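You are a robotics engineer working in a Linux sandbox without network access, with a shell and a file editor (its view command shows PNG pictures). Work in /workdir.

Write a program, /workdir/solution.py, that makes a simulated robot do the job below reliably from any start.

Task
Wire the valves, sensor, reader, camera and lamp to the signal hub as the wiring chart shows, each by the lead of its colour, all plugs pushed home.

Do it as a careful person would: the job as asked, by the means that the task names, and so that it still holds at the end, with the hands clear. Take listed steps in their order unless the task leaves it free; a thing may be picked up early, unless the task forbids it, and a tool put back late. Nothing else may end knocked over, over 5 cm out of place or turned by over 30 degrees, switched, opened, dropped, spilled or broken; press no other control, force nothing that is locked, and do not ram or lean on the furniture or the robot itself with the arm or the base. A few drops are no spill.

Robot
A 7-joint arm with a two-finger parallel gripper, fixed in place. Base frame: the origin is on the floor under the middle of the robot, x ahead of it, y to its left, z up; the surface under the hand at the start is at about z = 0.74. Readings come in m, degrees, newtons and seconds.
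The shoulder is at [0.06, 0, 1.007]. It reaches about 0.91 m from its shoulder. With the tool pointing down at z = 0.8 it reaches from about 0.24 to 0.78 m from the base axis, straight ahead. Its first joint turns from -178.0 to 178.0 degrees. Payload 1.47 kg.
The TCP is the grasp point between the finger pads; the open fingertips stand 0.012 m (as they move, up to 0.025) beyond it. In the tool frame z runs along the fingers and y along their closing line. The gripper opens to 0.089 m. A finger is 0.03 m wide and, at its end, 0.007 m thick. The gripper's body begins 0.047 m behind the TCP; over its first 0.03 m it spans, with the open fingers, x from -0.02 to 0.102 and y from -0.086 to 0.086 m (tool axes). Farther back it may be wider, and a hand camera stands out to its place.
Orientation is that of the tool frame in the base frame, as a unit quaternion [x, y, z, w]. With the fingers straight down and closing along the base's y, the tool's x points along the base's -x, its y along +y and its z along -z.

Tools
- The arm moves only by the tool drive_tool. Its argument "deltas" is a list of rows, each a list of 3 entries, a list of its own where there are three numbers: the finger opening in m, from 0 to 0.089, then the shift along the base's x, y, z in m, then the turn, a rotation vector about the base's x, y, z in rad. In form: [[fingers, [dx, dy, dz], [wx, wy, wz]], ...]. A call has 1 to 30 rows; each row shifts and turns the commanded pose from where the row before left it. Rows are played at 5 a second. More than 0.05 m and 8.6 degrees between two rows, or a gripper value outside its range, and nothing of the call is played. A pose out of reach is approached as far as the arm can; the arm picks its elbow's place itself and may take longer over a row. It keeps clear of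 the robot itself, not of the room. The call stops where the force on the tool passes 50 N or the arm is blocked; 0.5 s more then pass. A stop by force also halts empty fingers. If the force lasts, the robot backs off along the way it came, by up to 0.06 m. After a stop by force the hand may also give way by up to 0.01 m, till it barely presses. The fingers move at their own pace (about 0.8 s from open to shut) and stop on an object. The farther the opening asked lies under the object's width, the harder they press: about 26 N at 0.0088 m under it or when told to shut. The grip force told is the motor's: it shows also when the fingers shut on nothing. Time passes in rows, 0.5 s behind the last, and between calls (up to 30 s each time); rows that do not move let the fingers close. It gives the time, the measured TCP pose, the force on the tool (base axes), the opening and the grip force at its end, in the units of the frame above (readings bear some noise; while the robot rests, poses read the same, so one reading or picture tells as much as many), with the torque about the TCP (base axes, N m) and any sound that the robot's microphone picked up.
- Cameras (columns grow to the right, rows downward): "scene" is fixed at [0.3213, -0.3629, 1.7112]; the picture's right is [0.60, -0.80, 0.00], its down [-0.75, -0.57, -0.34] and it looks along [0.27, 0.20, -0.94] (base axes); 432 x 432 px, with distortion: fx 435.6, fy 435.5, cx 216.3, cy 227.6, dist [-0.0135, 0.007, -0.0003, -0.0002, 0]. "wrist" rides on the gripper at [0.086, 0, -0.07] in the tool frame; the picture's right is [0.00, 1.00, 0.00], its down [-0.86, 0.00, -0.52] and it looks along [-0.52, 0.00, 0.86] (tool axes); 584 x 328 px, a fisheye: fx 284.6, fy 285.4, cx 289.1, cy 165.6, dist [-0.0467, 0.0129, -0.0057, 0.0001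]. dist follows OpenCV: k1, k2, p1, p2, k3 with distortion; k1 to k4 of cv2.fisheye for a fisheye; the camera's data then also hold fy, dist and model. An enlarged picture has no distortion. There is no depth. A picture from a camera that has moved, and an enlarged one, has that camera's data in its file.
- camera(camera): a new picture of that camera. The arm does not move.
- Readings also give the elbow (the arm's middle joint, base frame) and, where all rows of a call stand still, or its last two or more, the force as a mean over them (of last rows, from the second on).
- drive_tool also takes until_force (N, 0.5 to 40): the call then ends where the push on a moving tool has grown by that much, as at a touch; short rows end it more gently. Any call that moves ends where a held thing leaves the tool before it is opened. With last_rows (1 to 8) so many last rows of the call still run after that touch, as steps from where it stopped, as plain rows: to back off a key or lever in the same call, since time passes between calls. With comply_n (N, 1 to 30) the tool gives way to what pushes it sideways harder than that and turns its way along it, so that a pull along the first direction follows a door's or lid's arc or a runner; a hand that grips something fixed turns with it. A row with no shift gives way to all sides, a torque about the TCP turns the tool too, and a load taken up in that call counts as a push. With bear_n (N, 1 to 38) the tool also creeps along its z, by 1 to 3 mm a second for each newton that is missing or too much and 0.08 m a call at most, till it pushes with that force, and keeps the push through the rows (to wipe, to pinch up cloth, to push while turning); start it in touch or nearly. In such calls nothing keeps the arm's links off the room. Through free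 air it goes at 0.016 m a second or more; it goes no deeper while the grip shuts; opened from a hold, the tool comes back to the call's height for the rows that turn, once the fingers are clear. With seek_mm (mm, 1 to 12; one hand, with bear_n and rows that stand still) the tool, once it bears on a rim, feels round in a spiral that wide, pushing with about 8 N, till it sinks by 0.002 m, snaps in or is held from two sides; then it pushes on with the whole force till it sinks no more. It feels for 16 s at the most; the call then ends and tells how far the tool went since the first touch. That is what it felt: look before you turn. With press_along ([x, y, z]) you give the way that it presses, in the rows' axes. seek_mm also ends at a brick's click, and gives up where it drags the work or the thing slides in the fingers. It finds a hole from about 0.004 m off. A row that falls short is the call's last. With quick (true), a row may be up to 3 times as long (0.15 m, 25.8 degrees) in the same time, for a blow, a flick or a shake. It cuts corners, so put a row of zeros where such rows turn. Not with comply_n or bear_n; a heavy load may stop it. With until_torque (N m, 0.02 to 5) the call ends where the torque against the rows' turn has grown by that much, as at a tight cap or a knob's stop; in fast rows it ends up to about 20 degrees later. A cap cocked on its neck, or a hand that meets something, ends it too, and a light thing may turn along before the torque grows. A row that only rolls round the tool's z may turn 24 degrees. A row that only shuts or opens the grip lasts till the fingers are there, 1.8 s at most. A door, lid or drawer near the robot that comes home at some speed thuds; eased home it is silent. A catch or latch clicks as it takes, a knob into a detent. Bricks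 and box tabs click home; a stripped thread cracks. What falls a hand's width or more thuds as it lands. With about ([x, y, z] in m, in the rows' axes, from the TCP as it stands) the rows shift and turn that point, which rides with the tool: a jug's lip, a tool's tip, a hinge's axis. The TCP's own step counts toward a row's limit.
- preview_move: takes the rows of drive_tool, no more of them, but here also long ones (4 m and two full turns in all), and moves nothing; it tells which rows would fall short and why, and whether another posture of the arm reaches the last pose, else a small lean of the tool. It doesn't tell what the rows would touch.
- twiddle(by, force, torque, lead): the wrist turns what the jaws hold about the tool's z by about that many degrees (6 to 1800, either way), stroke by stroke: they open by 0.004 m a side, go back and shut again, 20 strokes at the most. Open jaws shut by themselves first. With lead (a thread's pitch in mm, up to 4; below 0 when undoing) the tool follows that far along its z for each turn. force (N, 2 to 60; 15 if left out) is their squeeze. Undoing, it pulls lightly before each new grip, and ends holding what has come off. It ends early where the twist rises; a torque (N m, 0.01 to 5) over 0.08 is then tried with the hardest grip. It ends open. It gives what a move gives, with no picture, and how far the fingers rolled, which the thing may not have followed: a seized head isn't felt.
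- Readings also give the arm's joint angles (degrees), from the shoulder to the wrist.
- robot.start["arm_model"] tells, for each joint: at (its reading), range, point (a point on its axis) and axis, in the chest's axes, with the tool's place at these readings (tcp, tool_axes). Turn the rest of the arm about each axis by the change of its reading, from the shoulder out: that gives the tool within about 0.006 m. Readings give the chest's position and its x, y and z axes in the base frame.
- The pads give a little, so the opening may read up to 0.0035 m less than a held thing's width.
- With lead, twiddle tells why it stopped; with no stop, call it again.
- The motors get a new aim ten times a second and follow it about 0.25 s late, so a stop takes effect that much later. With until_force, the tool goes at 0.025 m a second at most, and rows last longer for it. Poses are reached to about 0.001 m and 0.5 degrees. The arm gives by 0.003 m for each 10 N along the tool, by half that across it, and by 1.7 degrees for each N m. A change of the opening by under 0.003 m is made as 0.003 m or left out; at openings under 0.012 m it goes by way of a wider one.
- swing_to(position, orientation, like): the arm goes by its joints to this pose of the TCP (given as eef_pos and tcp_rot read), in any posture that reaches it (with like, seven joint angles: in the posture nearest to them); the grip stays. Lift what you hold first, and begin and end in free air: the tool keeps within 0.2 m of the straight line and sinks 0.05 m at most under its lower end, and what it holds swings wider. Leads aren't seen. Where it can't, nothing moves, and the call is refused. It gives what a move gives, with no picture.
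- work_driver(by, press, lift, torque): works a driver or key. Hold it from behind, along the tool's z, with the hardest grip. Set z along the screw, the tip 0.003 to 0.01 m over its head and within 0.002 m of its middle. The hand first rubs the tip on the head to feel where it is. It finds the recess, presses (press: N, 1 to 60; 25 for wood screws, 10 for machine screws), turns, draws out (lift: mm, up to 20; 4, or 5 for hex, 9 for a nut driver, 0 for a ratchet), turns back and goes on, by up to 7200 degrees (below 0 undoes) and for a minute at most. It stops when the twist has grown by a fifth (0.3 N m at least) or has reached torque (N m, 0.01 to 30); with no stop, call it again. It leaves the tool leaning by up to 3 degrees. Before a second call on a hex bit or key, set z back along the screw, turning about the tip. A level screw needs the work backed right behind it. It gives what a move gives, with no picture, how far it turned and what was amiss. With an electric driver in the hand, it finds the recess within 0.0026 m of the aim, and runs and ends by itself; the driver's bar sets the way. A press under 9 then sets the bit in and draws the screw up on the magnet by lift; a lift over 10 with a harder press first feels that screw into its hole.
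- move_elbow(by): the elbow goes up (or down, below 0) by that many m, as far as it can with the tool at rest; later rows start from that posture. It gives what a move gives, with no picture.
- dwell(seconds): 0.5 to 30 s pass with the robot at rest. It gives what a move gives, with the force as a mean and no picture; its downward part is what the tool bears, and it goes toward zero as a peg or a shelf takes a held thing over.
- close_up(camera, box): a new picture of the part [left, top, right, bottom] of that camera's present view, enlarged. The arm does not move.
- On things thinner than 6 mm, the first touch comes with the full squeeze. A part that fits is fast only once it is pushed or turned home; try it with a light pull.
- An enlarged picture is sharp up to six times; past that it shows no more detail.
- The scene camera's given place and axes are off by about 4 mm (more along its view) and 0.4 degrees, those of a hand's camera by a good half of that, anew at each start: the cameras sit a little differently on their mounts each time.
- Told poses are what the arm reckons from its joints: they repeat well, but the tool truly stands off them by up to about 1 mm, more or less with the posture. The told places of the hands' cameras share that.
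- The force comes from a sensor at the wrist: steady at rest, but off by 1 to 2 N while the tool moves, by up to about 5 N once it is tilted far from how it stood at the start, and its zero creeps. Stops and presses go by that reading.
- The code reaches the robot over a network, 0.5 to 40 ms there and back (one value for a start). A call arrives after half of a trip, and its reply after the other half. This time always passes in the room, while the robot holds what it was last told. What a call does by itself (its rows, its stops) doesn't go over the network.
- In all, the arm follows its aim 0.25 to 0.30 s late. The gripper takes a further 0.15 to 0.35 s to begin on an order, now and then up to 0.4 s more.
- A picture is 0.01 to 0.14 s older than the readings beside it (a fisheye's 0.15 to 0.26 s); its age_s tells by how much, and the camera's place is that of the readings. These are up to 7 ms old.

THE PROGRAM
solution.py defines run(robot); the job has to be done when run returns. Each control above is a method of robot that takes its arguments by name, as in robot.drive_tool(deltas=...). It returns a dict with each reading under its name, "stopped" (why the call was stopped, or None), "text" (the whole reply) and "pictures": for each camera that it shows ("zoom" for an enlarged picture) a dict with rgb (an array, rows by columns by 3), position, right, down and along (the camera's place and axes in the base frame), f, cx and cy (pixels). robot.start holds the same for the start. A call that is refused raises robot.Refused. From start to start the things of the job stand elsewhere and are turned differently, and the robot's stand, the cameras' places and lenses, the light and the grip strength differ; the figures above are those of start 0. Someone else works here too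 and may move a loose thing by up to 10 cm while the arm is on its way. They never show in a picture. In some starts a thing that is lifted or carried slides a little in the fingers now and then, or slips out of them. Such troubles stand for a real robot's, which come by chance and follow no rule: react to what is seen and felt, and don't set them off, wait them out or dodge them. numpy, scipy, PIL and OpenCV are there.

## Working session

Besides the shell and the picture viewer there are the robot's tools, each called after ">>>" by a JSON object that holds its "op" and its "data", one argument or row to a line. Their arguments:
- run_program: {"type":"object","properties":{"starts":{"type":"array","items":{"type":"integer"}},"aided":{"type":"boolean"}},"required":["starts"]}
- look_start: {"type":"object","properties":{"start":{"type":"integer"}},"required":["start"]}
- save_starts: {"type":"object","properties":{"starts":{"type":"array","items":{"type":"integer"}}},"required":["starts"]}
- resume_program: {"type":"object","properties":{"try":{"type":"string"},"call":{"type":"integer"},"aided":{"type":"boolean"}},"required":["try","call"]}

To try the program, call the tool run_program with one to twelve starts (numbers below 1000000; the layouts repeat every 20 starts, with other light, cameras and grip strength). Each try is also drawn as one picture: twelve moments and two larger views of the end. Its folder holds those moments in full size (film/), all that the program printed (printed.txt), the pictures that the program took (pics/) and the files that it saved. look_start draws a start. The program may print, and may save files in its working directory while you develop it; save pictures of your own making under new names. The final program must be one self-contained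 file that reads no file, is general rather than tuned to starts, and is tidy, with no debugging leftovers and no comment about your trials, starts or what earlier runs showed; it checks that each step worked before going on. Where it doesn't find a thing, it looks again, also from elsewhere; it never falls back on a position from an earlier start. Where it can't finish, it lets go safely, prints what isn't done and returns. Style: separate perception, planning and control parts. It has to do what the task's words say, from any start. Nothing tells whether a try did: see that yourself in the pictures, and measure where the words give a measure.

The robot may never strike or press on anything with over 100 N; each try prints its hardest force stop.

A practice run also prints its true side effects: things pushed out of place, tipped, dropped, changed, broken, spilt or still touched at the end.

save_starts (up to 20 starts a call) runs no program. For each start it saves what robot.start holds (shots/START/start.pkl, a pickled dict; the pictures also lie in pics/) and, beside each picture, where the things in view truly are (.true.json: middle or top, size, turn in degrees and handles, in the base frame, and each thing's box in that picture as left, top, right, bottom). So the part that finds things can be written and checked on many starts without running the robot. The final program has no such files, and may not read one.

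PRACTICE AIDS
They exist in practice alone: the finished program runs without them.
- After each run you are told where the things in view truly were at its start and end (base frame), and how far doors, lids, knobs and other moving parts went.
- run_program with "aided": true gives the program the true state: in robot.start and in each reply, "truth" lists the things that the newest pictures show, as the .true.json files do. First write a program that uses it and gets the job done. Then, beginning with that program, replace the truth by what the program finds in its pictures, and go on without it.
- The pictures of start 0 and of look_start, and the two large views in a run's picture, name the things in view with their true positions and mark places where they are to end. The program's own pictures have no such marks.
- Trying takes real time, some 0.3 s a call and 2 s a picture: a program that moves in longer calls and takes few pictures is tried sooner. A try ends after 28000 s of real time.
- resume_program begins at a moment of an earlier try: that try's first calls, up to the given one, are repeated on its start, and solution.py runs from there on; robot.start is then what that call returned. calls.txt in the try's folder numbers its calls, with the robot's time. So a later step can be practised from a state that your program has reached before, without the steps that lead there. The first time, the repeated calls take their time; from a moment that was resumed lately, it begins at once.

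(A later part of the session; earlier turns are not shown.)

```bash
cd /workdir/dev && python over.py 017 | cut -c1-260; python push.py 017 all | tail -40; grep -l FAKE ../runs/017_*/printed.txt
```

```text
===== 017_start24
 ~ ~ ~ SCAN AUDIT
#32 235s purD* [638,-302,746 y18] t0.10 TOW(570,-404 y-14)
#48 377s blaD [647,-201,746 y18] g0.39 t0.10 IN <snap> -0.6/10
#75 500s purH6 [621,-253,746 y17] g0.23 t0.10 IN <snap> -0.1/10
#104 639s blaH4 [644,-137,746 y47] g0.22 t0.10 IN <snap> -0.6/10
#131 753s yelH3 [654,-115,746 y-1] t0.10 TOW(609,-115 y-1)
#147 827s yelH3 [621,-128,746 y-6] g0.17 t0.10 IN <snap> -0.9/9
#175 917s greH5 [641,-367,746 y5] g0.17 t0.10 IN <snap> -0.2/9
#203 1044s purD ~ [551,-334,746 y-84] hang-black1.0 g- t0.10 TOW(550,-418 y-85)
#221 1780s purD [551,-417,746 y-82] g- t0.10 TOW(550,-471 y-84)
#237 1859s greD ~ ~ [649,-429,746 y-49] g0.34 t0.10 IN ~ <snap> 0.1/10
#277 2061s purD ~ [550,-471,746 y-83] g- t0.10 TOW(550,-489 y-84)
#295 2142s purD [551,-488,746 y-83] g- t0.19 TOW(570,-488 y-78)
#311 2617s purD [571,-487,746 y-78] g- t0.18 TOW(670,-409 y-42)
#327 2692s purD ~ [677,-411,746 y-33] hang-purple0.4 g0.88 t0.25 IN <snap> 0.2/8
#355 2817s redD* [650,31,746 y16] t0.10 TOW(608,49 y25)
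#371 2890s yelD [664,-60,746 y-2] g0.35 t0.10 IN <snap> -1.0/9
===== 017_start27
 ~ ~ ~ SCAN AUDIT
#33 257s bluH1* [642,96,748 y11] t0.10 TOW(648,60 y1)
#49 380s bluD [614,144,748 y11] g0.34 t0.10 IN <snap> -2.2/10
#76 496s redD ~ [616,10,748 y-28] g0.38 t0.11 IN <snap> -2.6/9
#105 655s yelD* [669,-86,748 y7] t0.10 TOW(629,-110 y1)
#121 732s redH2 [592,-40,748 y-48] g0.17 t0.10 IN <snap> -0.8/9
#148 844s bluH1 [700,27,748 y-8] hang-yellow1.0 hang-black1.0 g0.50 t0.10 IN <snap> -0.5/10
#178 943s yelD [651,-102,748 y1] hang-red1.0 g0.36 t0.11 IN <snap> -1.6/9
#205 1054s yelH3
===== 017_start30
 ~ ~ ~ SCAN AUDIT
#31 227s greH5* [629,-352 y-13] t0.10 TOW(549,-401 y-38)
#47 375s purD [661,-262 y-11] hang-purple0.2 g0.73 t0.10 IN <snap> -0.3/9
#73 485s purH6 [674,-207 y11] g0.47 t0.10 IN <snap> -0.4/10
#99 584s blaD [611,-157 y-9] g0.34 t0.10 IN <snap> -1.0/10
#126 711s blaH4 [621,-97 y36] g0.17 t0.10 IN <snap> -0.8/10
#153 812s yelH3 [645,-50 y0] g0.17 t0.10 IN <snap> -0.4/9
#179 897s redH2 [648,42 y-5] g0.17 t0.10 IN <snap> -0.9/8
#206 988s redD* [654,98 y19] t0.10 TOW(628,128 y30)
#222 1045s yelD [645,2 y5] g0.34 t0.10 IN <snap> -0.5/8
#249 1819s bluH1 ~ [607,162 y-23] g0.17 t0.10 IN <snap> -0.5/8
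#279 1982s bluD ~ [623,215 y50] g0.34 t0.10 IN <snap> -0.5/10
#307 2123s redD [628,133 y45] hang-blue0.9 g0.34 t0.10 IN !red plug does not sit well in fingers.
#327 2669s greD [547,-400,763 y-34] hang-green1.0 g1.47 t0.24 TOW(549,-460 y-45)
#345 2742s greH5* [574,-391 y-0] t0.10 TOW(569,-349 y10)
#361 2802s greD [544,-446 y-44] g0.34 t0.10 IN <snap> -1.0/10
#389 2937s greH5 [640,-313 y69] hang-purple1.0 g0.67 t0.25 IN <snap> -0.5/8
#419 3602s redD [631,131 y43] g0.71 t0.20 IN <snap> -0.5/9 AUDIT -0.9/10 3.0/10 RESEAT:purD <pop> <snap> -0.1/10 -0.6/10 -0.3/10 -0.5/8 -0.7/10 -0.4/9 -0.4/9 -0.5/8 -0.4/10 -0.6/10 -0.6/9 AUDIT -0.3/10 -0.2/9 -0.8/10 -0.1/10 -0.5/8 -0.7/10 -0.8/9 -0.5/8 -0.4/8
All plugs are home.
END 3954 s real
===== 017_start31
 ~ ~ ~ SCAN AUDIT
#30 231s greD [631,-287,746 y1] t0.10 TOW(629,-347 y-14)
#46 370s greD [628,-353,746 y-15] g0.34 t0.10 IN <snap> -1.4/10
#75 485s blaD* [619,-62,746 y4] t0.10 TOW(669,-20 y12)
#91 574s purH6 [662,-125,746 y11] hang-purple0.2 g0.59 t0.10 IN <snap> 0.0/10
#123 705s greH5 [631,-233,746 y6] g0.17 t0.10 IN <snap> -0.3/8
#154 819s purD [675,-178,746 y0] hang-purple0.4 g1.06 t0.10 TOW(669,-196 y-4)
#170 886s purD [671,-202,746 y-14] hang-purple0.1 g0.61 t0.15 IN <snap> -0.4/10
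#196 976s blaD [653,-21,746 y25] g- t0.12 TOW(669,-9 y26)
#212 1046s blaD
===== 017_start32
 ~ ~ ~ SCAN AUDIT
#33 276s greD [588,-311,746 y1] g0.74 t0.10 IN <snap> -0.8/9
#59 389s purD [674,-271,746 y8] hang-purple0.2 g0.87 t0.10 IN <snap> -0.4/7
#85 501s blaD [660,-156,746 y2] g0.39 t0.10 IN <snap> -0.6/10
#115 634s greH5 [566,-252,746 y79] hang-black1.0 g0.34 t0.10 IN <snap> 0.2/9
#147 825s purH6 [663,-218,746 y15] g0.40 t0.10 IN <pop> seek touch !purple plug did not go into hub 6.
#201 1862s bluH1* [668,139,746 y-6] t0.10 TOW(669,115 y-12)
#217 1940s bluD ~ [675,191,746 y-6] g0.34 t0.10 IN <snap> -0.3/9
#247 2075s redD [618,80,746 y6] g0.34 t0.10 IN <snap> -0.3/8
#274 2606s yelH3 [677,-60,746 y3] hang-black0.2 g0.19 t0.10 IN touch <snap> -0.1/7
#324 2821s redH2* [623,21,746 y-38] t0.10 TOW(569,75 y-34)
#341 2903s yelD [674,-8,746 y4] g0.34 t0.10 IN <snap> -0.2/7
#374 3484s redH2 [567,69,746 y-44] g0.18 t0.10 IN <snap> -0.3/8
#400 3607s bluH1 [690,106,746 y-6] hang-yellow1.0 hang-black1.0 g0.68 t0.15 IN <snap> -0.4/7
Traceback (most recent call last):
SystemError: time limit
END 3736 s real
===== 017_start35
 ~ ~ ~ SCAN AUDIT
#33 260s greD [605,-438,746 y-11] t0.10 TOW(631,-456 y-14)
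#49 363s blaD* [619,-211,746 y-19] t0.10 TOW(570,-181 y-15)
#65 454s greH5 [616,-387,746 y-11] g0.17 t0.10 IN <snap> -0.1/9
#94 591s greD* [612,-439,746 y-51] t0.12 TOW(651,-493 y-52)
#110 686s purD [609,-335,746 y-2] g0.55 t0.10 IN <snap> 0.0/10
#137 788s purH6 [615,-277,746 y18] hang-green1.0 g1.78 t0.25 TOW(670,-265 y16)
#154 890s purH6 [672,-258,746 y24] g0.18 t0.10 IN <snap> 0.1/9
#181 985s blaD [598,-203,746 y-20] g0.34 t0.10 IN <snap> -0.5/10
#213 1774s blaH4 [636,-153,746 y31] g0.17 t0.10 IN <snap> -0.5/10
#244 1932s yelH3 [654,-113,746 y-3] g0.17 t0.10 IN <snap> 0.0/9
#271 2062s redH2 [675,0,746 y32] g0.17 t0.10 IN <snap> -0.2/7
#301 2624s redD* [650,46,746 y32] t0.10 TOW(630,88 y44)
#317 2692s yelD [698,-57,746 y24] hang-red1.0 hang-yellow0.2 hang-black1.0 g- t2.44 UNPLUG:redH2(670,10 y29) <pop>
#334 2783s yelD [695,-60,746 y4] g0.34 t0.10 IN <snap> -0.7/7
#361 2913s redH2 [671,11,746 y30] g0.31 t0.18 IN <snap> -0.5/8
#388 3467s bluH1 [618,122,746 y3] g0.17 t0.10 IN <snap> -0.5/8
#414 3578s redD [628,83,746 y44] g0.34 t0.10 IN <snap> -0.8/9
Traceback (most recent call last):
SystemError: time limit
END 3689 s real
===== 017_start36
 ~ ~ ~ SCAN AUDIT
#32 264s blaH4 [645,-162 y16] g0.20 t0.10 IN <snap> -0.8/10
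#59 385s yelH3 [676,-123 y-0] g0.17 t0.10 IN <snap> -0.8/9
#86 493s greD [582,-420 y34] g0.34 t0.10 IN <snap> -1.0/10
#114 628s purD [604,-340 y-8] hang-green1.0 hang-purple0.1 g0.64 t0.10 IN <snap> -0.1/8
#140 733s greH5* [553,-341 y67] t0.17 TOW(549,-359 y66)
#156 802s purH6 [621,-260 y44] g0.19 t0.10 IN <snap> 1.0/10
#183 900s blaD [662,-213 y9] g0.34 t0.10 IN <snap> -0.3/10
#210 1005s greH5 [545,-353 y72] hang-purple0.5 g0.54 t0.19 IN <snap> -0.7/8
#237 1768s redD* ~ [651,23 y-25] t0.10 TOW(648,71 y-12)
#255 1854s redH2* [629,-23 y-25] t0.10 TOW(588,36 y-11)
#271 1935s redD [622,70 y-21] g0.34 t0.10 IN <snap> -1.2/9
#301 2090s redH2* [599,7 y-35] t0.10 TOW(548,13 y-44)
#317 2574s yelD [676,-71 y-0] g0.35 t0.10 IN <snap> -1.0/9
#344 2686s bluH1 [550,72 y-20] hang-red1.0 g0.20 t0.10 IN <snap> -0.9/8
#373 2833s bluD ~ [569,135 y53] hang-red1.0 g1.84 t1.25 UNPLUG:redD(628,158 y2) <pop>
#392 2926s bluD [569,135 y53] hang-red1.0 g1.41 t0.25 TOW(588,117 y46)
===== 017_start37
 ~ ~ ~ SCAN AUDIT
#31 255s purD [644,-267,746 y-18] hang-purple0.1 g0.56 t0.10 IN <snap> -0.1/8
#58 370s blaD [640,-156,746 y-9] g0.34 t0.10 IN <snap> -0.8/10
#91 497s greH5 [670,-356,746 y-1] t0.10 TOW(610,-392 y-15)
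#107 593s greH5 [618,-388,746 y-4] hang-green1.0 g0.60 t0.16 IN <snap> -1.6/9
#134 729s purH6 [665,-211,746 y16] g0.33 t0.10 IN <snap> -0.8/9
#161 826s blaH4 [663,-88,746 y42] g0.17 t0.10 IN <snap> -0.5/10
#188 927s yelH3 [634,-41,746 y-7] g0.17 t0.10 IN <snap> 0.1/9
#219 1027s redH2 [650,61,746 y-1] g0.17 t0.10 IN <snap> -0.6/7
#246 1794s yelD [644,13,746 y7] g0.34 t0.10 IN <snap> -0.3/9
#273 1923s bluH1 [669,190,746 y15] g0.17 t0.10 IN <snap> -0.5/8
#301 2061s bluD [653,242,746 y43] g0.34 t0.10 IN
===== 017_start38
 ~ ~ ~ SCAN AUDIT
#31 212s greD [625,-426,748 y23] g0.34 t0.10 IN <snap> -1.5/10
#58 331s blaD* [620,-217,748 y-12] t0.10 TOW(589,-319 y-39)
#74 411s purH6 [646,-285,748 y-0] g0.31 t0.10 IN <snap> -0.7/9
#103 549s blaH4 [632,-165,748 y-5] g0.17 t0.10 IN <snap> -1.2/10
#130 664s yelH3 [642,-91,748 y-2] g0.17 t0.10 IN <snap> -0.7/9
#157 771s redH2 [627,-0,748 y4] g0.18 t0.10 IN <snap> -1.5/8
#188 888s blaD [585,-316,748 y-47] hang-purple1.0 g1.48 t0.25 UNPLUG:purH6(669,-236 y2) <pop>
#205 959s blaD [590,-314,748 y-47] hang-purple0.7 g1.12 t0.25 IN <snap> -1.1/10
#237 1737s purH6 [671,-239,748 y-4] hang-purple0.3 g0.76 t0.10 IN <snap> -0.4/9
#263 1869s greH5 [604,-378,748 y24] g0.17 t0.10 IN <snap> -0.9/9
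#290 2031s purD [648,-358,748 y-30] g0.35 t0.10 IN <snap> -0.7/7
===== 017_start40
 ~ ~ ~ SCAN AUDIT
#31 210s bluD [669,169 y8] g0.34 t0.10 IN <snap> -0.4/10
#58 324s redD ~ [611,42 y-16] hang-red1.0 g1.89 t0.25 TOW(628,60 y-11)
#77 419s redD [628,61 y-10] g0.34 t0.10 IN <snap> -0.7/9
#106 560s purD ~ [600,-290 y-6] hang-purple0.1 g0.61 t0.10 IN <snap> -0.5/8
#134 696s purH6 [615,-209 y48] g0.18 t0.10 IN <snap> -0.3/10
#161 804s blaD [632,-157 y7] g0.35 t0.10 IN <snap> -0.9/10
#191 900s greH5 [660,-361 y14] g0.17 t0.10 IN <snap> 0.0/7
#218 1012s blaH4 [625,-100 y36] g0.17 t0.10 IN <snap> -0.5/10
#245 1781s yelD [659,-15 y-3] g0.34 t0.10 IN <snap> -0.3/9
#276 1932s redH2 ~ [615,17 y-44] g0.17 t0.10 IN <snap> -0.6/8
#305 2103s yelH3 [657,-71 y-31] g0.21 t0.10 IN <snap> 0.2/9
#335 2662s bluH1 [700,107 y26] hang-yellow1.0 hang-black1.0 g- t1.86 UNPLUG:yelD(668,40 y-13) <pop>
#352 2742s bluH1 [700,108 y25] hang-yellow0.4 g0.56 t0.20 IN <snap> -0.1/8
#378 2867s yelD [673,50 y5] g0.34 t0.10 IN <snap> -0.9/7
#405 3003s greD ~
===== 017_start42
 ~ ~ ~ SCAN AUDIT
#30 219s redD ~ [579,223,746 y-8] g1.14 t0.20 TOW(608,205 y-11)
#48 377s redD [609,205,746 y-12] g0.46 t0.12 IN <snap> -0.6/9
#81 525s bluD [658,321,746 y32] g0.34 t0.10 IN <snap> -0.7/10
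#107 646s blaD* [610,-8,746 y-4] t0.10 TOW(669,27 y3)
#123 730s purH6 [629,-83,746 y-5] g0.32 t0.10 IN <snap> 0.2/10
#149 825s greH5 [663,-194,746 y1] g0.17 t0.10 IN <snap> -0.1/9
#175 927s purD [626,-142,746 y-23] hang-green0.3 g0.37 t0.10 IN <snap> 0.1/10
#202 1030s greD [662,-248,746 y-50] g0.37 t0.10 IN <snap> -0.6/10
#228 1785s blaD [649,30,746 y17] g- t0.14 TOW(609,6 y13)
#244 1875s blaD [608,7,746 y13] g0.37 t0.11 IN <snap> -0.5/10
#273 2036s blaH4 ~ [616,56,746 y44] g0.18 t0.10 IN <snap> -1.0/10
#302 2602s yelH3 [671,112,746 y5] g0.17 t0.10 IN <snap> -0.8/9
#333 2728s yelD* [665,163,746 y6] t0.10 TOW(608,103 y-13)
#349 2806s redH2 ~ [569,162,746 y-58] g0.17 t0.10 IN <snap> -0.1/9
#378 2964s yelD [663,168,746 y32] hang-red1.0 g0.69 t0.15 IN <snap> -0.2/10
#411 3551s bluH1 [683,272,746 y20] hang-yellow0.9 g0.47 t0.16 IN <snap> 0.0/9 AUDIT -0.7/10 -0.3/9 -0.5/10 -0.4/10 0.2/9 -0.6/10 0.0/9 -0.5/9 -0.1/10 -0.2/9 -0.5/10 -0.6/9
All plugs are home.
END 3763 s real
===== 017_start59
 ~ ~ ~ SCAN AUDIT
#30 223s greD [618,-283,746 y2] t0.10 TOW(650,-301 y-2)
#46 358s bluD [556,285,746 y6] g0.34 t0.10 IN <snap> 0.2/10
#73 462s redD ~ [674,191,746 y-13] hang-blue1.0 g- t0.11 TOW(670,311 y19)
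#93 590s redD [671,310,746 y17] g0.13 t0.10 IN <snap> -0.2/9
#119 709s blaD* [638,-73,746 y-11] t0.10 TOW(590,-25 y2)
#137 798s blaD* [622,-47,746 y-10] t0.17 TOW(570,-29 y-7)
#153 866s greH5 [616,-231,746 y2] g0.17 t0.10 IN ~ <snap> -0.8/9
#182 989s purD [648,-164,746 y6] hang-purple0.3 g0.92 t0.10 IN STOP[the held thing lef] !purple plug was lost or held back on its way.
#197 1041s purH6* [642,-113,746 y6] hang-purple0.2 t0.16 TOW(670,-107 y7)
#213 1752s greD ~ [624,-281,746 y-59] g0.37 t0.11 IN <snap> ~ -0.7/10
#244 1934s yelD* [647,91,746 y15] t0.10 TOW(610,73 y12)
#260 2029s bluH1 ~ [667,177,746 y-28] g0.23 t0.15 IN <snap> -0.1/8
#289 2596s redH2 [659,138,746 y-35] g0.17 t0.10 IN <snap> 0.1/9
#316 2732s yelD [615,74,746 y3] hang-red1.0 g0.34 t0.10 IN <snap> -0.3/9
#346 2886s yelH3 [659,40,746 y9] g0.17 t0.10 IN <snap> 0.1/9
#373 3014s blaH4
../runs/017_start24/printed.txt
../runs/017_start27/printed.txt
../runs/017_start30/printed.txt
../runs/017_start31/printed.txt
../runs/017_start35/printed.txt
../runs/017_start37/printed.txt
../runs/017_start59/printed.txtTraceback (most recent call last):
  File "/workdir/dev/push.py", line 16, in <module>
    p0=seq[b[0]-1][2]; s=f'{d[-7:]} #{seq[b[0]][0]} {col[:3]} {kind[:4]}'
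           ~^^^
IndexError: list index out of range
```

```bash
cd /workdir/dev && cat over.py; cat part.sh; cat push.py; cat odd.py; cat sub.py; ls ../runs | tail -40
```

```text
import sys,re,glob,os
for d in [os.path.basename(x) for a in sys.argv[1:] for x in sorted(glob.glob(f'/workdir/runs/{a}*' if '_' not in a else f'/workdir/runs/{a}'))]:
    print('=====',d); out=''; n=0
    for l in open(f'/workdir/runs/{d}/printed.txt'):
        l=l.rstrip()
        m=re.match(r'    #(\d+)',l)
        if m:
            n=int(m[1])
            if 'heard:' in l: out+=' <'+l.split('heard: ')[1].split('|')[0].split('STOPPED')[0].strip()+'>'
            if 'swing_to' in l: out+=' ~'
            if 'seek_mm' in l: out+=' seek'
            elif 'STOPPED' in l and "until_force': 3" not in l: out+=' STOP['+l.split('STOPPED ')[1].split(': ',1)[-1][:18]+']'
            continue
        if l.startswith(('> serve','> make_way')):
            m=re.search(r'\[(\w+)@\((\d+)\.\d,(-?\d+)\.\d,(\d+)\.\d y(-?\d+).*?->(\w+)',l)
            print(out); out=f"#{n} {l.split('[')[-1][:-1]} {m[1][:3]}{m[6]}{'*' if 'make_way' in l else ''}"
        elif l.startswith('  inspect ='):
            m=re.search(r'@\((\d+)\.\d,(-?\d+)\.\d,(\d+)\.\d y(-?\d+).*?\)(.*) cpu',l); out+=f' [{m[1]},{m[2]}{"" if m[3]=="747" else ","+m[3]} y{m[4]}]{m[5]}'
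        elif l.startswith('  plan_grip') or l.startswith('  plan_tow'):
            c=re.search(r't([\d.]+) c([\d.]+)\)',l); out+=(' g' if 'plan_grip' in l else ' t')+(c[2] if c else '-')
        elif l.startswith('> tow'): out+=' TOW'
        elif l.startswith('  plan_spot'):
            m=re.search(r'= \((\d+)\.\d,(-?\d+)\.\d,(\d+)\.\d y(-?\d+)',l); out+=f'({m[1]},{m[2]} y{m[4]})'
        elif l.startswith('> plug_in'): out+=' IN'
        elif l.startswith(('> unplug','> reseat')): out+=' '+l[2:8].upper()+':'+''.join(re.search(r'\[(\w\w\w)\w*, (\w+)',l).groups())
        elif l.startswith('> scan_table'): out+=' SCAN'
        elif l.startswith('> audit'): out+=' AUDIT'
        elif l.startswith('> touch_housing'): out+=' touch'
        elif l.startswith('  fit_seated_plug'):
            m=re.search(r'pic\d+, \(([\d.]+),.*= \[\(([\d.]+),.*, ([\d.]+)\]',l); out+=f' {float(m[1])-float(m[2]):.1f}/{float(m[3])*10:.0f}'
        elif l.startswith('Setback'): out+=' !'+l[9:70].replace('the ','')
        elif l.startswith(('Not done','All plugs','END','Traceback')) or 'Error' in l: print(out); out=l
    print(out)
#!/bin/bash
# part.sh run from to [width]
awk -v a=$2 -v b=$3 '/^    #[0-9]+ /{n=substr($1,2)+0} n>=a && n<=b' /workdir/runs/$1/printed.txt | sed -e 's/, \[0.00[0-9]0, 0.00[0-9]*, 0.00[0-9]*, [0-9.]*, [0-9.]*, [0-9.]*\].* = / = /' -e 's/ cpu[0-9.]*$//' -e 's/ p-\?0.0 r-\?0.0//g' -e 's/ j\[[^]]*\]//' -e 's/drive_tool //' -e 's/ [0-9.]*s t=[0-9.]*//' -e 's/^    //' -e "s/{} //" | cut -c1-${4:-200}
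import re,sys,glob,numpy as np
TIP={'red':9.5,'blue':9.5,'green':9.5,'yellow':14,'black':9,'purple':13}
rows=[]
for d in sorted(glob.glob(f'/workdir/runs/{sys.argv[1]}_start*')):
    L=open(d+'/printed.txt').read().split('\n'); col=None
    for i,l in enumerate(L):
        m=re.match(r'> (plug_in|reseat) \[(\w+)',l)
        if m: col=m.group(2); kind=m.group(1)
        if l.startswith('> push_home'):
            seq=[]
            for k in L[i+1:]:
                if k.startswith('  push_home'): res=k.split('=')[1].split('cpu')[0]; break
                m=re.match(r'\s+#(\d+) drive_tool (\d+) (\{.*?\}) .*?\(([-\d.]+),([-\d.]+),([-\d.]+) y([-\d.]+) p([-\d.]+) r([-\d.]+)\) F\[(.*?)\]',k)
                if m: seq.append((int(m.group(1)),m.group(3),np.array([float(m.group(j)) for j in range(4,10)]),np.array(m.group(10).split(),float),'snap' in k,k))
            b=[j for j,s in enumerate(seq) if 'bear_n' in s[1]]
            p0=seq[b[0]-1][2]; s=f'{d[-7:]} #{seq[b[0]][0]} {col[:3]} {kind[:4]}'
            for j in b:
                q=seq[j]; dp=q[2]-p0
                s+=f" | {'SEEK' if 'seek' in q[1] else q[1][11:13]} in{dp[0]-3:.1f} y{dp[1]:.1f} z{dp[2]:.1f} p{dp[4]:.1f} F{np.round(q[3]).astype(int)}{' SNAP' if q[4] else ''}"
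            rows.append((seq[b[0]][2][0]-p0[0]-3,col,s+res,'SEEK' in s))
if len(sys.argv)>2:
    for r in sorted(rows):
        if r[3]: print(r[2])
for c in TIP:
    print(c,' '.join(f'{r[0]:.1f}'+('*' if r[3] else '') for r in sorted(rows) if r[1]==c))
import re,sys,glob,numpy as np
for d in sorted(glob.glob(f'/workdir/runs/{sys.argv[1]}_start*')):
    ctx='';out=[];hist=[]
    for l in open(d+'/printed.txt'):
        if l.startswith('> '): ctx=l.split()[1]
        m=re.match(r'\s+#(\d+) .*F\[(.*?)\]',l)
        if m:
            F=np.array(m.group(2).split(),float)
            if ctx not in('push_home','withdraw','touch_housing'):
                if len(hist)>5 and np.linalg.norm(F-np.median(hist[-30:],0))>2.3 and 'stopped' not in l: out.append(f'#{m.group(1)} {ctx} {np.round(F-np.median(hist[-30:],0),1)}')
                hist.append(F)
            if 'heard' in l and not(ctx=='push_home' and 'snap' in l) and not (ctx=='withdraw' and 'pop' in l): out.append(f"#{m.group(1)} {ctx} {l[l.index('heard'):][:40].strip()}")
            if 'STOPPED' in l and ctx not in ('push_home','take','lay','touch_housing'): out.append(f"#{m.group(1)} {ctx} {l[l.index('STOPPED'):][:60].strip()}")
    print(d[-7:],' | '.join(out)[:600])
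def sub(p,*pairs):
    p='/workdir/src/'+p; s=open(p).read()
    for a,b in zip(pairs[::2],pairs[1::2]):
        assert s.count(a)==1,(p,a,s.count(a)); s=s.replace(a,b)
    open(p,'w').write(s)
def between(p,a,b,new):
    p='/workdir/src/'+p; s=open(p).read(); i=s.index(a); j=s.index(b,i) if b else len(s)
    open(p,'w').write(s[:i]+new+s[j:])
010_start1
010_start2
010_start5
011_start0
011_start1
011_start2
011_start5
012_start4
013_start0
013_start1
013_start13
013_start14
013_start18
013_start19
013_start2
013_start3
013_start5
013_start6
013_start8
013_start9
014_start18
015_start10
015_start11
015_start4
015_start7
016_start11
016_start4
016_start7
017_start24
017_start27
017_start30
017_start31
017_start32
017_start35
017_start36
017_start37
017_start38
017_start40
017_start42
017_start59
```

```bash
cd /workdir/dev && ./part.sh 017_start59 186 200 220; echo ------; ./part.sh 017_start30 312 327 220
```

```text
#186 close_up 0 {'box': [215, 22, 361, 168]} 2.4s TRUE 
#187 6 (623.2,-167.2,842.0 y5.9 p-11.9 r0.2) F[-0.02  0.07  0.21] o29.9 
#188 close_up 0 {'box': [181, 5, 395, 219]} 2.0s TRUE 
  find_plugs purple [[0.9937, (643.2,-113.5,746.9 y6.0)], [0.9908, (649.3,-165.4,746.9 y6.0)]]
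  fit_lying_plug[[pic186, pic184, pic188], (649.3,-165.4,746.9 y6.0), purple, Rail] = [(648.7,-164.4,746.9 y6.8), 0.9423]
  inspect = purple@(648.7,-164.4,746.9 y6.8) hang-purple0.3
  worst_cover[[red, blue, yellow, black, green, purple], purple@(648.7,-164.4,746.9 y6.8)->D, dict] = None
  plan_grip[purple@(648.7,-164.4,746.9 y6.8) hang-purple0.3] = Grip((621.1,-167.8,769.4 y6.8 p-20.0 r-0.0) o31.0 t19.0 c0.92)
  plan_tow[purple@(648.7,-164.4,746.9 y6.8) hang-purple0.3] = Grip((644.8,-164.9,765.7 y6.8) o31.0 t19.0 c0.10)
> plug_in [purple@(648.7,-164.4,746.9 y6.8)->D, Grip((621.1,-167.8,769.4 y6.8 p-20.0 r-0.0) o31.0 t19.0 c0.92)] [1010s]
> take [(648.7,-164.4,746.9 y6.8), Grip((621.1,-167.8,769.4 y6.8 p-20.0 r-0.0) o31.0 t19.0 c0.92)] [1010s]
#189 3 (602.7,-170.4,820.7 y6.7 p-20.2 r-0.1) F[-0.1  0.3  0. ] o29.9 
#190 7 {'until_force': 4.0} (613.8,-169.1,789.5 y7.1 p-20.1 r-0.1) F[0.  0.3 0.1] o29.9 
#191 8 {'until_force': 3.0} (620.7,-167.0,770.0 y7.0 p-20.2 r-0.1) F[0.  0.2 0.1] o29.9 
#192 3 (620.8,-166.9,770.0 y7.0 p-20.2 r-0.1) F[0.06 0.29 0.07] o18.7 
> carry [D] [1024s]
#193 10 {'until_force': 6.0} (621.1,-167.0,822.0 y7.0 p-19.9 r0.2) F[0.1 0.1 0.3] o0.0 stopped in row 4: the held thing left the tool; the commanded pose is now the measured one STOPPED stopped in row 4: the held thing l
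> __exit__ [type, Trouble, traceback] [1031s]
> lay [(648.7,-164.4,746.9 y6.8), 0.0680] [1031s]
#194 3 (621.0,-166.9,822.0 y7.0 p-19.9 r0.2) F[-0.02  0.28 -0.18] o8.2 
#195 5 (599.0,-169.8,883.3 y7.0 p-19.9 r0.2) F[-0.1  0.2  0. ] o8.2 
Setback: the purple plug was lost or held back on its way.
  STATE 195 [('red', [(1, -0.0002), (0, 0.0)]), ('blue', [(1, 0.0002), (0, 0.0)]), ('yellow', [(0, 0.0), (0, 0.0)]), ('black', [(0, 0.0), (0, 0.0)]), ('green', [(1, -0.0008), (0, 0.0)]), ('purple', [(0, 0.0), (0, 0.0)])]
> advance [3] [1034s]
  PLAN greD(623,-284,-54) purD(649,-164,7) purH6(643,-113,6) blaD(570,-30,-7) blaH4(626,-26,-24) yelH3(660,40,12) bluH1(666,176,-30) yelD(646,92,18) redH2(658,138,-36) c0.87 THREAT purple@(643.2,-113.5,746.9 y6.0)->H6
> look_down [[ 0.643 -0.113  0.747]] [1034s]
#196 6 (640.4,-112.0,924.3 y-10.0 p-0.1 r0.1) F[-0.4   0.39 -0.14] o29.9 
#197 camera 0 2.0s TRUE 
  find_plugs purple [[0.9787, (642.2,-113.8,746.9 y6.0)], [0.9727, (650.0,-151.1,746.9 y12.0)]]
  look_down = TableMap
  PLAN greD(622,-282,-60) purD(650,-151,12) purH6(642,-114,6) blaD(570,-30,-7) blaH4(625,-25,-24) bluH1(667,176,-30) yelD(647,92,18) redH2(658,137,-36) yelH3(660,41,12) c0.95 THREAT purple@(642.2,-113.8,746.9 y6.0)->H6
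> make_way [purple@(642.2,-113.8,746.9 y6.0)->H6, TableMap, [[<(38, 3)>, <(38,)>], [<(38, 3)>, <(38,)>]]] [1041s]
> inspect [purple@(642.2,-113.8,746.9 y6.0)->H6] [1041s]
#198 5 (596.4,-15.7,884.7 y-1.7 p-11.8 r0.2) F[-0.14  0.5   0.2 ] o29.9 
#199 close_up 0 {'box': [92, 38, 242, 188]} 2.3s TRUE 
#200 5 (624.5,-117.7,915.7 y-10.8 p-0.1 r-0.1) F[-0.06 -0.05  0.28] o29.9 
------
#312 7 (611.2,114.3,842.4 y41.9 p-11.7 r0.1) F[0.49 0.31 0.  ] o30.0 
#313 close_up 0 {'box': [183, 8, 395, 220]} 2.9s TRUE (617,121,747 y45 t90) (693,-35,780 y0 t90)
  find_plugs red [[0.9693, (627.3,134.4,747.2 y48.1)]]
  fit_lying_plug[[pic311, pic309, pic313], (627.3,134.4,747.2 y48.1), red, Rail] = [(628.3,133.3,747.2 y45.1), 0.9441]
  inspect = red@(628.3,133.3,747.2 y45.1) hang-blue0.9
  worst_cover[[red, blue, yellow, black, green, purple], red@(628.3,133.3,747.2 y45.1)->D, dict] = [blue, D]
  plan_grip[red@(628.3,133.3,747.2 y45.1) hang-blue0.9] = Grip((608.6,113.6,769.7 y45.1 p-20.0 r-0.0) o27.0 t15.0 c0.34)
  plan_tow[red@(628.3,133.3,747.2 y45.1) hang-blue0.9] = Grip((600.1,105.0,767.7 y45.1 p-7.0 r0.0) o27.0 t15.0 c0.10)
> plug_in [red@(628.3,133.3,747.2 y45.1)->D, Grip((608.6,113.6,769.7 y45.1 p-20.0 r-0.0) o27.0 t15.0 c0.34)] [2144s]
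> take [(628.3,133.3,747.2 y45.1), Grip((608.6,113.6,769.7 y45.1 p-20.0 r-0.0) o27.0 t15.0 c0.34)] [2144s]
#314 3 (596.1,100.3,820.9 y45.1 p-20.3 r0.2) F[ 0.4  0.7 -0.1] o26.8 
#315 7 {'until_force': 4.0} (603.2,108.1,790.5 y45.2 p-19.8 r0.1) F[0.  0.3 0.2] o26.8 
#316 8 {'until_force': 3.0} (608.3,114.0,769.6 y45.2 p-19.8 r0.2) F[-0.3  0.8  0.4] o26.8 
#317 3 (608.2,113.8,769.7 y45.2 p-19.8 r0.1) F[-0.37  0.87  0.44] o15.2 
> carry [D] [2552s]
#318 23 {'until_force': 6.0} (650.4,203.0,829.7 y0.1 p-20.0 r-0.1) F[-0.3  0.7 -0.3] o15.2 
> insert [D] [2610s]
> aim [D] [2610s]
#319 2 {'until_force': 6.0} (650.4,203.0,793.6 y-0.0 p-19.7 r0.2) F[-0.4  0.7 -0.1] o15.2 
#320 1 (650.4,202.9,793.6 y-0.0 p-19.7 r0.2) F[-0.37  0.73 -0.15] o14.8 
#321 close_up 0 {'box': [209, 162, 367, 320]} 3.1s TRUE (663,202,770 y0 t95) (693,-35,780 y0 t90)
  fit_held_plug[pic321, (678.4,203.0,771.1 y0.0 p0.1 r0.2), red, False] = [(678.2,202.7,772.1 y-0.0 p-4.7 r0.3), 0.5815]
> __exit__ [type, Trouble, traceback] [2623s]
> lay [(628.3,133.3,747.2 y45.1), 0.0680] [2623s]
#322 19 {'until_force': 6.0} (608.7,113.9,830.0 y45.4 p-19.7 r-0.3) F[ 0.1  0.6 -0.2] o15.2 
#323 13 {'until_force': 3.0} (608.6,113.6,772.1 y45.3 p-19.6 r-0.2) F[-0.2  0.6  0.7] o14.8 stopped in row 13: the force on the tool changed by as much as was asked; the commanded pose now lies on the row's line, as far 
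#324 3 (608.6,113.6,772.1 y45.3 p-19.6 r-0.2) F[-0.21  0.65  0.42] o22.7 
#325 5 (592.6,98.4,833.4 y45.3 p-19.6 r-0.2) F[0.2 0.2 0. ] o22.7 
Setback: the red plug does not sit well in the fingers.
  STATE 325 [('red', [(0, 0.0), (1, -0.0009)]), ('blue', [(1, -0.0005), (1, -0.0004)]), ('yellow', [(1, -0.0005), (1, -0.0004)]), ('black', [(1, -0.0009), (1, -0.001)]), ('green', [(0, 0.0), (0, 0.0)]), ('purple', [(1, -
> advance [3] [2660s]
  PLAN greD(544,-420,-48) greH5(574,-390,0) redD(628,133,45) c0.30 
> look_down [[ 0.544 -0.42   0.747]] [2660s]
#326 16 (542.2,-419.2,923.5 y-37.7 p-0.0 r0.3) F[0.22 0.22 0.55] o30.0 
#327 camera 0 2.8s TRUE (620,119,747 y43 t90)
  find_plugs red []
  look_down = TableMap
  PLAN greD(550,-403,-36) greH5(573,-390,-2) redD(628,133,45) c0.30 
> serve [green@(549.6,-403.3,747.2 y-35.9)->D, TableMap] [2669s]
> inspect [green@(549.6,-403.3,747.2 y-35.9)->D] [2669s]
```

```bash
cd /workdir/dev && ./part.sh 017_start32 150 202 200 | grep -v find_plugs | cut -c1-210
```

```text
#150 5 (646.2,-230.2,914.9 y-19.5 p0.1 r-0.1) F[0.26 0.16 0.48] o29.6 
#151 close_up 0 {'box': [213, 18, 363, 168]} 2.2s TRUE 
#152 8 (639.6,-224.7,841.0 y17.9 p-11.8 r0.1) F[-0.09  0.02  0.19] o29.6 
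#153 close_up 0 {'box': [179, 1, 397, 219]} 1.8s TRUE 
  fit_lying_plug[[pic151, pic149, pic153], (664.1,-220.7,746.3 y12.0), purple, Rail] = [(663.9,-218.4,746.3 y15.8), 0.9038]
  inspect = purple@(663.9,-218.4,746.3 y15.8)
  worst_cover[[red, blue, yellow, black, green, purple], purple@(663.9,-218.4,746.3 y15.8)->H6, dict] = None
  plan_grip[purple@(663.9,-218.4,746.3 y15.8)] = Grip((639.1,-225.4,768.1 y15.8 p-15.0 r-0.0) o31.0 t19.0 c0.40)
  plan_tow[purple@(663.9,-218.4,746.3 y15.8)] = Grip((646.7,-223.3,771.0 y15.8 p-14.0 r0.0) o31.0 t19.0 c0.10)
> plug_in [purple@(663.9,-218.4,746.3 y15.8)->H6, Grip((639.1,-225.4,768.1 y15.8 p-15.0 r-0.0) o31.0 t19.0 c0.40)] [848s]
> take [(663.9,-218.4,746.3 y15.8), Grip((639.1,-225.4,768.1 y15.8 p-15.0 r-0.0) o31.0 t19.0 c0.40)] [848s]
#154 2 (625.1,-229.5,820.9 y16.1 p-14.9 r-0.3) F[-0.2 -0.1  0.3] o29.6 
#155 7 {'until_force': 4.0} (633.6,-226.6,789.7 y15.9 p-15.3 r0.2) F[-0.8  0.1  0.8] o29.6 
#156 8 {'until_force': 3.0} (638.2,-227.0,774.4 y16.0 p-15.4 r-0.2) F[-0.3 -1.1  1.6] o30.0 stopped in row 8: the force on the tool changed by as much as was asked; the commanded pose now lies on the 
#157 3 {'until_force': 6.0} (638.6,-224.2,768.5 y16.0 p-15.4 r-0.2) F[ 0.2 -1.4  2. ] o30.0 
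#158 3 (638.4,-224.6,768.4 y15.8 p-15.4 r-0.0) F[-0.11 -0.24  2.13] o20.0 
> carry [H6] [874s]
#159 11 {'until_force': 6.0} (649.1,-195.4,828.1 y-0.0 p-15.4 r0.2) F[ 0.2  0.  -0.4] o19.6 heard: pop
> insert [H6] [888s]
> aim [H6] [888s]
#160 2 {'until_force': 6.0} (648.9,-196.8,791.7 y-0.0 p-15.4 r0.1) F[0.3 0.  0.4] o18.9 
#161 1 (648.9,-196.7,792.0 y-0.0 p-15.4 r0.2) F[0.05 0.03 0.23] o18.9 
#162 close_up 0 {'box': [207, 161, 371, 325]} 2.1s TRUE 
  fit_held_plug[pic162, (675.2,-196.6,769.9 y0.0 p0.0 r0.2), purple, False] = [(675.6,-197.6,771.3 y0.2 p-1.3 r0.2), 0.6785]
  aim = (709.4,-196.0,778.8 y0.0)
> push_home [(709.4,-196.0,778.8 y0.0), 0.0030] [902s]
#163 3 (657.1,-195.2,800.8 y-0.0 p-14.1 r-0.6) F[ 0.  -3.4  0.7] o19.2 
#164 3 (662.2,-193.8,799.0 y0.0 p-14.0 r-0.2) F[-1.   0.  -0.2] o20.4 
#165 3 (667.3,-194.6,800.2 y0.0 p-14.1 r-0.2) F[-0.5  0.1  0. ] o20.4 
#166 7 {'bear_n': 10.0} (672.9,-196.0,802.0 y0.0 p-13.8 r-0.2) F[-7.97  2.18  3.23] o20.0 
#167 3 (673.0,-195.9,802.1 y-0.1 p-13.6 r-0.2) F[-11.44   2.37   4.06] o20.0 
#168 3 (673.1,-195.7,802.2 y-0.3 p-13.4 r-0.3) F[-9.44  0.18  0.96] o20.0 
#169 2 {'bear_n': 22.0, 'seek_mm': 3} (678.0,-194.5,811.8 y1.7 p-5.2 r-2.0) F[-9.31 -0.66  0.38] o19.6 the tool went since the first touch: [0.0048, 0.001, 0.0098]
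#170 9 {'bear_n': 22.0} (679.8,-194.9,812.4 y1.4 p-4.4 r-1.9) F[-20.02   3.02   1.33] o19.2 
#171 9 {'bear_n': 32.0} (682.5,-195.1,813.8 y1.7 p-3.9 r-1.7) F[-30.18   6.47   5.2 ] o19.2 
#172 3 (682.0,-194.4,813.1 y1.5 p-5.1 r-2.4) F[-7.28 -2.39 -3.37] o19.2 
#173 3 (681.8,-194.4,813.0 y1.5 p-5.4 r-2.2) F[-5.37 -2.05 -2.8 ] o19.2 
#174 3 (681.6,-194.5,812.9 y1.6 p-5.6 r-2.3) F[-3.39 -1.55 -1.91] o19.2 
  push_home = [False, 0.0049]
> withdraw [] [1025s]
#175 1 {'until_force': 25.0} (667.2,-192.1,814.8 y2.1 p-6.2 r-1.9) F[ 0.  -0.2 -0.1] o19.2 
> touch_housing [H6] [1030s]
#176 3 {'until_force': 6.0} (649.8,-194.5,788.9 y-0.1 p-13.9 r0.0) F[ 0.2 -0.2 -0.4] o19.2 
#177 22 {'until_force': 3.0} (673.0,-195.0,787.9 y-0.1 p-14.3 r-0.1) F[-0.8  0.5  0.1] o19.2 stopped in row 18: the force on the tool changed by as much as was asked; the commanded pose now lies on th
#178 3 (663.4,-194.4,788.1 y-0.1 p-14.3 r-0.1) F[ 0.  -0.1  0.2] o19.2 
> aim [H6] [1689s]
#179 1 {'until_force': 6.0} (652.2,-194.5,791.2 y-0.1 p-14.0 r0.0) F[ 0.   0.3 -0.3] o19.2 
#180 1 (652.1,-195.0,791.1 y-0.1 p-13.8 r0.0) F[-0.07  0.13 -0.15] o19.2 
#181 close_up 0 {'box': [203, 159, 371, 327]} 4.7s TRUE 
  fit_held_plug[pic181, (675.3,-196.1,769.7 y0.0 p0.3 r0.0), purple, True] = [(675.5,-196.4,763.2 y0.1 p3.2 r0.1), 0.5562]
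  aim = (709.4,-196.0,778.8 y0.0)
> push_home [(709.4,-196.0,778.8 y0.0), 0.0050] [1706s]
#182 3 (658.5,-195.6,805.4 y-0.1 p-17.2 r0.1) F[-0.2 -0.1 -0.4] o19.2 
#183 2 (662.9,-194.2,805.0 y-0.1 p-17.2 r0.1) F[-0.4  0.1  0.3] o19.2 
#184 3 (668.8,-194.2,805.6 y-0.1 p-17.2 r0.1) F[-0.5 -0.3  0. ] o19.2 
#185 7 {'bear_n': 10.0} (674.7,-195.0,806.5 y-0.3 p-16.8 r0.2) F[-7.75  2.13  3.02] o19.2 
#186 3 (674.8,-194.9,806.7 y-0.4 p-16.6 r0.1) F[-10.28   1.97   2.71] o19.2 
#187 3 (674.9,-194.8,806.7 y-0.5 p-16.4 r0.1) F[-10.3    1.99   2.77] o19.2 
#188 3 (675.0,-194.7,806.8 y-0.5 p-16.4 r-0.0) F[-9.18  0.37  1.04] o19.2 
#189 9 {'bear_n': 22.0} (676.4,-194.7,807.2 y-0.5 p-15.7 r-0.1) F[-20.96   3.5    3.91] o19.2 
#190 9 {'bear_n': 32.0} (681.4,-194.6,807.3 y-0.4 p-15.4 r0.0) F[-28.96   6.11   6.51] o19.2 
#191 3 (681.0,-194.1,806.9 y-0.6 p-16.4 r-0.4) F[-6.05 -3.39 -3.45] o19.2 
#192 3 (680.9,-194.3,806.8 y-0.7 p-16.4 r-0.3) F[-6.27 -1.69 -1.63] o19.2 
#193 3 (680.8,-194.2,806.7 y-0.5 p-16.7 r-0.4) F[-1.73 -3.23 -2.9 ] o19.2 
#194 3 (680.8,-194.3,806.7 y-0.4 p-16.7 r-0.2) F[-4.8  -0.96 -0.42] o19.2 
  push_home = [False, 0.0039]
> withdraw [] [1804s]
#195 1 {'until_force': 25.0} (665.7,-192.5,807.9 y-0.2 p-17.1 r0.0) F[0.1 0.1 0. ] o18.9 
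> __exit__ [type, Trouble, traceback] [1812s]
> lay [(663.9,-218.4,746.3 y15.8), 0.0680] [1812s]
#196 9 {'until_force': 6.0} (640.1,-223.8,832.7 y15.6 p-16.9 r-0.1) F[-0.2 -0.2  0.3] o18.9 
#197 12 {'until_force': 3.0} (639.7,-223.5,773.8 y15.6 p-17.0 r-0.2) F[-1.   0.3  2.1] o18.9 
#198 3 (639.3,-223.5,772.8 y15.6 p-17.0 r-0.2) F[-0.43  0.01  1.02] o26.6 
#199 5 (621.5,-228.7,835.1 y15.5 p-17.0 r-0.2) F[-0.4  0.2  0.3] o26.6 
Setback: the purple plug did not go into hub 6.
  STATE 199 [('red', [(0, 0.0), (0, 0.0)]), ('blue', [(0, 0.0), (0, 0.0)]), ('yellow', [(0, 0.0), (0, 0.0)]), ('black', [(0, 0.0), (1, -0.0006)]), ('green', [(1, 0.0002), (1, -0.0008)]), ('purple', [(
> advance [3] [1852s]
  PLAN bluD(674,192,-6) purH6(664,-218,16) blaH4(658,-100,24) yelH3(675,-59,6) redD(617,80,6) yelD(671,-7,6) redH2(621,28,6) bluH1(675,144,12) c0.87 THREAT blue@(675.0,144.3,746.3 y12.0)->H1
> look_down [[0.675 0.144 0.746]] [1852s]
#200 12 (657.0,144.5,924.0 y12.6 p-0.1 r0.1) F[-0.15  0.72  0.29] o30.0 
#201 camera 0 2.9s TRUE 
  look_down = TableMap
  PLAN bluD(674,191,-6) purH6(664,-218,16) blaH4(658,-100,24) yelH3(676,-63,0) redD(618,78,6) yelD(672,-9,6) redH2(623,27,6) bluH1(668,139,-6) c0.97 THREAT blue@(668.2,139.1,746.3 y-6.0)->H1
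> make_way [blue@(668.2,139.1,746.3 y-6.0)->H1, TableMap, [[<(38, 3)>, <(38,)>]]] [1862s]
> inspect [blue@(668.2,139.1,746.3 y-6.0)->H1] [1862s]
#202 5 (623.4,41.8,884.5 y3.3 p-11.9 r0.1) F[-0.13 -0.54  0.26] o30.0 
```

```bash
cd /workdir/dev && cat pics.py; python pics.py 420 4 017_start32:149,151,153,162 && grep -h -A1 "^> take" ../runs/01[3-7]_*/printed.txt >/dev/null; python - <<'E'
import re,glob,collections
H=collections.defaultdict(list)
for d in sorted(glob.glob('/workdir/runs/01[0-7]_start*')):
    L=open(d+'/printed.txt').read().split('\n')
    for i,l in enumerate(L):
        if l.startswith('> take'):
            t=float(re.search(r' t([\d.]+) c',l)[1]); seq=[]
            for k in L[i+1:]:
                if not k.startswith('    #'): break
                seq.append(k)
            if seq and 'drive_tool 3 {}' in seq[-1]:
                o=float(re.search(r' o([\d.]+)',seq[-1])[1]); n=sum("until_force': 6" in k for k in seq)
                H[t].append((o,d[-11:]+seq[-1].split()[0],n))
for t in sorted(H):
    c=collections.Counter(o for o,_,_ in H[t]); print(t,sorted(c.items()))
    print('   ',[x for x in H[t] if abs(x[0]-t)>0.5 or x[2]][:20])
E
```

```text
import sys,cv2,numpy as np
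# pics.py size cols run:n,n,n run:n ...
S,C=int(sys.argv[1]),int(sys.argv[2]); ims=[]
for a in sys.argv[3:]:
    r,ns=a.split(':')
    for n in ns.split(','):
        im=cv2.imread(f'/workdir/runs/{r}/p{int(n):04d}.png'); im=np.clip(255*(im/255.)**.75,0,255).astype(np.uint8)
        h=im.shape[0]*S//im.shape[1]; im=cv2.resize(im,(S,h),interpolation=cv2.INTER_AREA); im=np.pad(im,((0,S-h),(0,0),(0,0)))
        cv2.putText(im,f'{r[-7:]} {n}',(3,14),0,.45,(255,0,255),1); ims.append(im)
while len(ims)%C: ims.append(ims[0]*0)
cv2.imwrite('/workdir/dev/a.png',np.vstack([np.hstack(ims[i:i+C]) for i in range(0,len(ims),C)]))Traceback (most recent call last):
  File "<stdin>", line 7, in <module>
TypeError: 'NoneType' object is not subscriptable
```

View /workdir/dev/a.png

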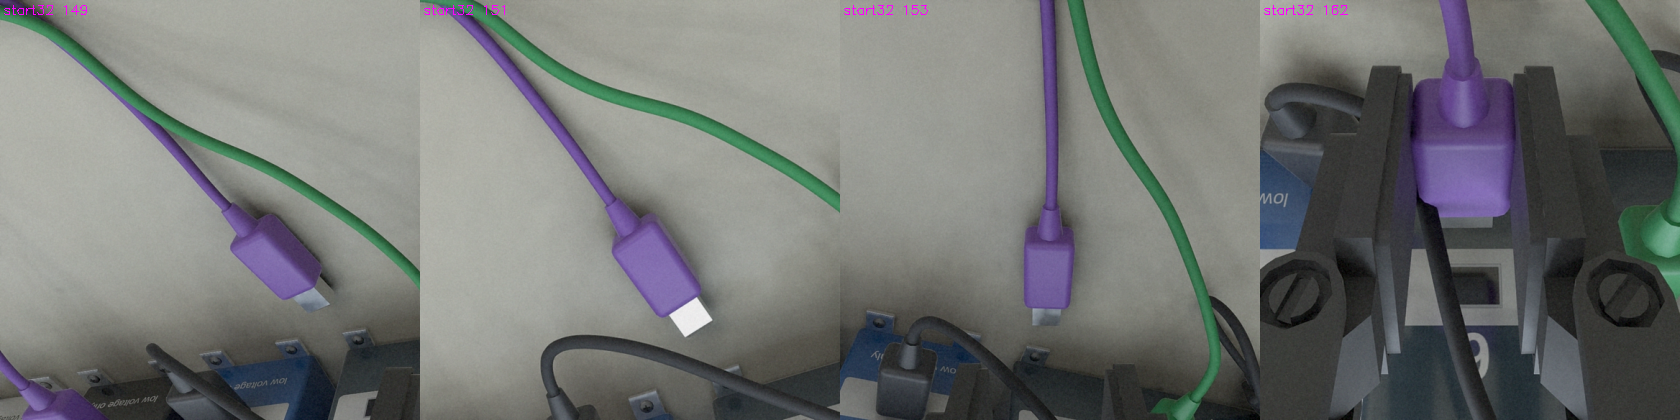

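```bash
cd /workdir/dev && cat > width.py <<'E'
import re,glob,collections,sys
H=collections.defaultdict(list)
for d in sorted(glob.glob(f'/workdir/runs/{sys.argv[1]}_start*')):
    L=open(d+'/printed.txt').read().split('\n')
    for i,l in enumerate(L):
        m=re.search(r' t([\d.]+) c',l)
        if l.startswith('> take') and m:
            t=float(m[1]); seq=[]
            for k in L[i+1:]:
                if not k.startswith('    #'): break
                seq.append(k)
            if seq and 'drive_tool 3 {}' in seq[-1]:
                o=float(re.search(r' o([\d.]+)',seq[-1])[1]); n=sum("until_force': 6" in k for k in seq)
                H[t].append((o,d[-11:]+seq[-1].split()[0],n))
for t in sorted(H):
    c=collections.Counter(o for o,_,_ in H[t]); print(t,sorted(c.items()))
    print('   ',[x for x in H[t] if abs(x[0]-t)>0.5 or x[2]][:20])
E
python width.py '01[0-7]'; python odd.py 017
```

```text
6.7 [(0.0, 1), (2.8, 1), (3.1, 2), (3.5, 2), (3.6, 1), (5.9, 1), (6.3, 1), (6.4, 3), (6.5, 4), (6.7, 3), (6.8, 3), (6.9, 1), (7.1, 1), (7.2, 2), (35.3, 1), (36.0, 5), (36.9, 7), (37.2, 5), (37.6, 3), (38.0, 1)]
    [(0.0, '/011_start0#704', 0), (2.8, '/011_start0#1071', 0), (3.5, '/011_start1#1069', 0), (3.5, '/011_start1#1092', 0), (3.6, '/011_start2#94', 0), (3.1, '/011_start5#451', 0), (5.9, '/013_start2#308', 0), (3.1, '/013_start2#369', 0), (35.3, '015_start11#101', 1), (36.0, '015_start11#119', 1), (36.0, '015_start11#137', 1), (36.0, '015_start11#155', 1), (36.0, '015_start11#173', 1), (37.2, '/015_start4#64', 1), (36.9, '/015_start4#83', 1), (36.9, '/015_start4#101', 1), (36.9, '/015_start4#119', 1), (37.2, '/015_start4#137', 1), (36.9, '/015_start4#155', 1), (37.2, '/015_start4#173', 1)]
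8.8 [(8.5, 1), (9.0, 1)]
    []
15.0 [(14.7, 34), (14.8, 41), (14.9, 20), (15.0, 9), (15.1, 51), (15.2, 89), (15.3, 45), (15.4, 37), (15.5, 1)]
    []
19.0 [(15.3, 1), (18.6, 7), (18.7, 13), (18.8, 24), (18.9, 28), (19.0, 7), (19.1, 15), (19.2, 53), (19.3, 4), (19.4, 7), (19.5, 1), (20.0, 1), (20.5, 2), (37.4, 1), (37.6, 2), (38.0, 2), (38.1, 2), (38.4, 3), (39.2, 2), (40.0, 1)]
    [(20.5, '/011_start0#862', 0), (20.5, '/011_start1#525', 0), (15.3, '013_start18#699', 0), (18.9, '014_start18#21', 1), (39.2, '015_start10#46', 1), (38.1, '015_start10#84', 1), (39.2, '015_start11#45', 1), (37.4, '015_start11#63', 1), (38.4, '/015_start4#46', 1), (38.4, '/015_start7#46', 1), (38.1, '016_start11#45', 1), (38.4, '/016_start4#46', 1), (37.6, '/016_start4#87', 1), (38.0, '/016_start7#46', 1), (37.6, '/016_start7#74', 1), (38.0, '/016_start7#102', 1), (40.0, '/016_start7#120', 1), (20.0, '017_start32#158', 1)]
start24 
start27 
start30 #400 carry [-0.2 -2.4 -1.1] | #415 __exit__ [-0.6 -4.1 -2.2]
start31 #43 __exit__ [-0.3 -0.5  2.2]
start32 #157 take [ 0.3 -1.4  1.8] | #159 carry heard: pop | #351 take [-0.5 -0.5  2.4]
start35 #44 lay [ 0.1 -3.4  0.7] | #46 __exit__ [-0.3 -3.4  2.5] | #47 __exit__ [-0.  -2.9  0.8] | #151 __exit__ [ 1.1 -0.3  2.2]
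start36 
start37 
start38 
start40 
start42 
start59 #193 carry STOPPED stopped in row 4: the held thing left the tool; the
```

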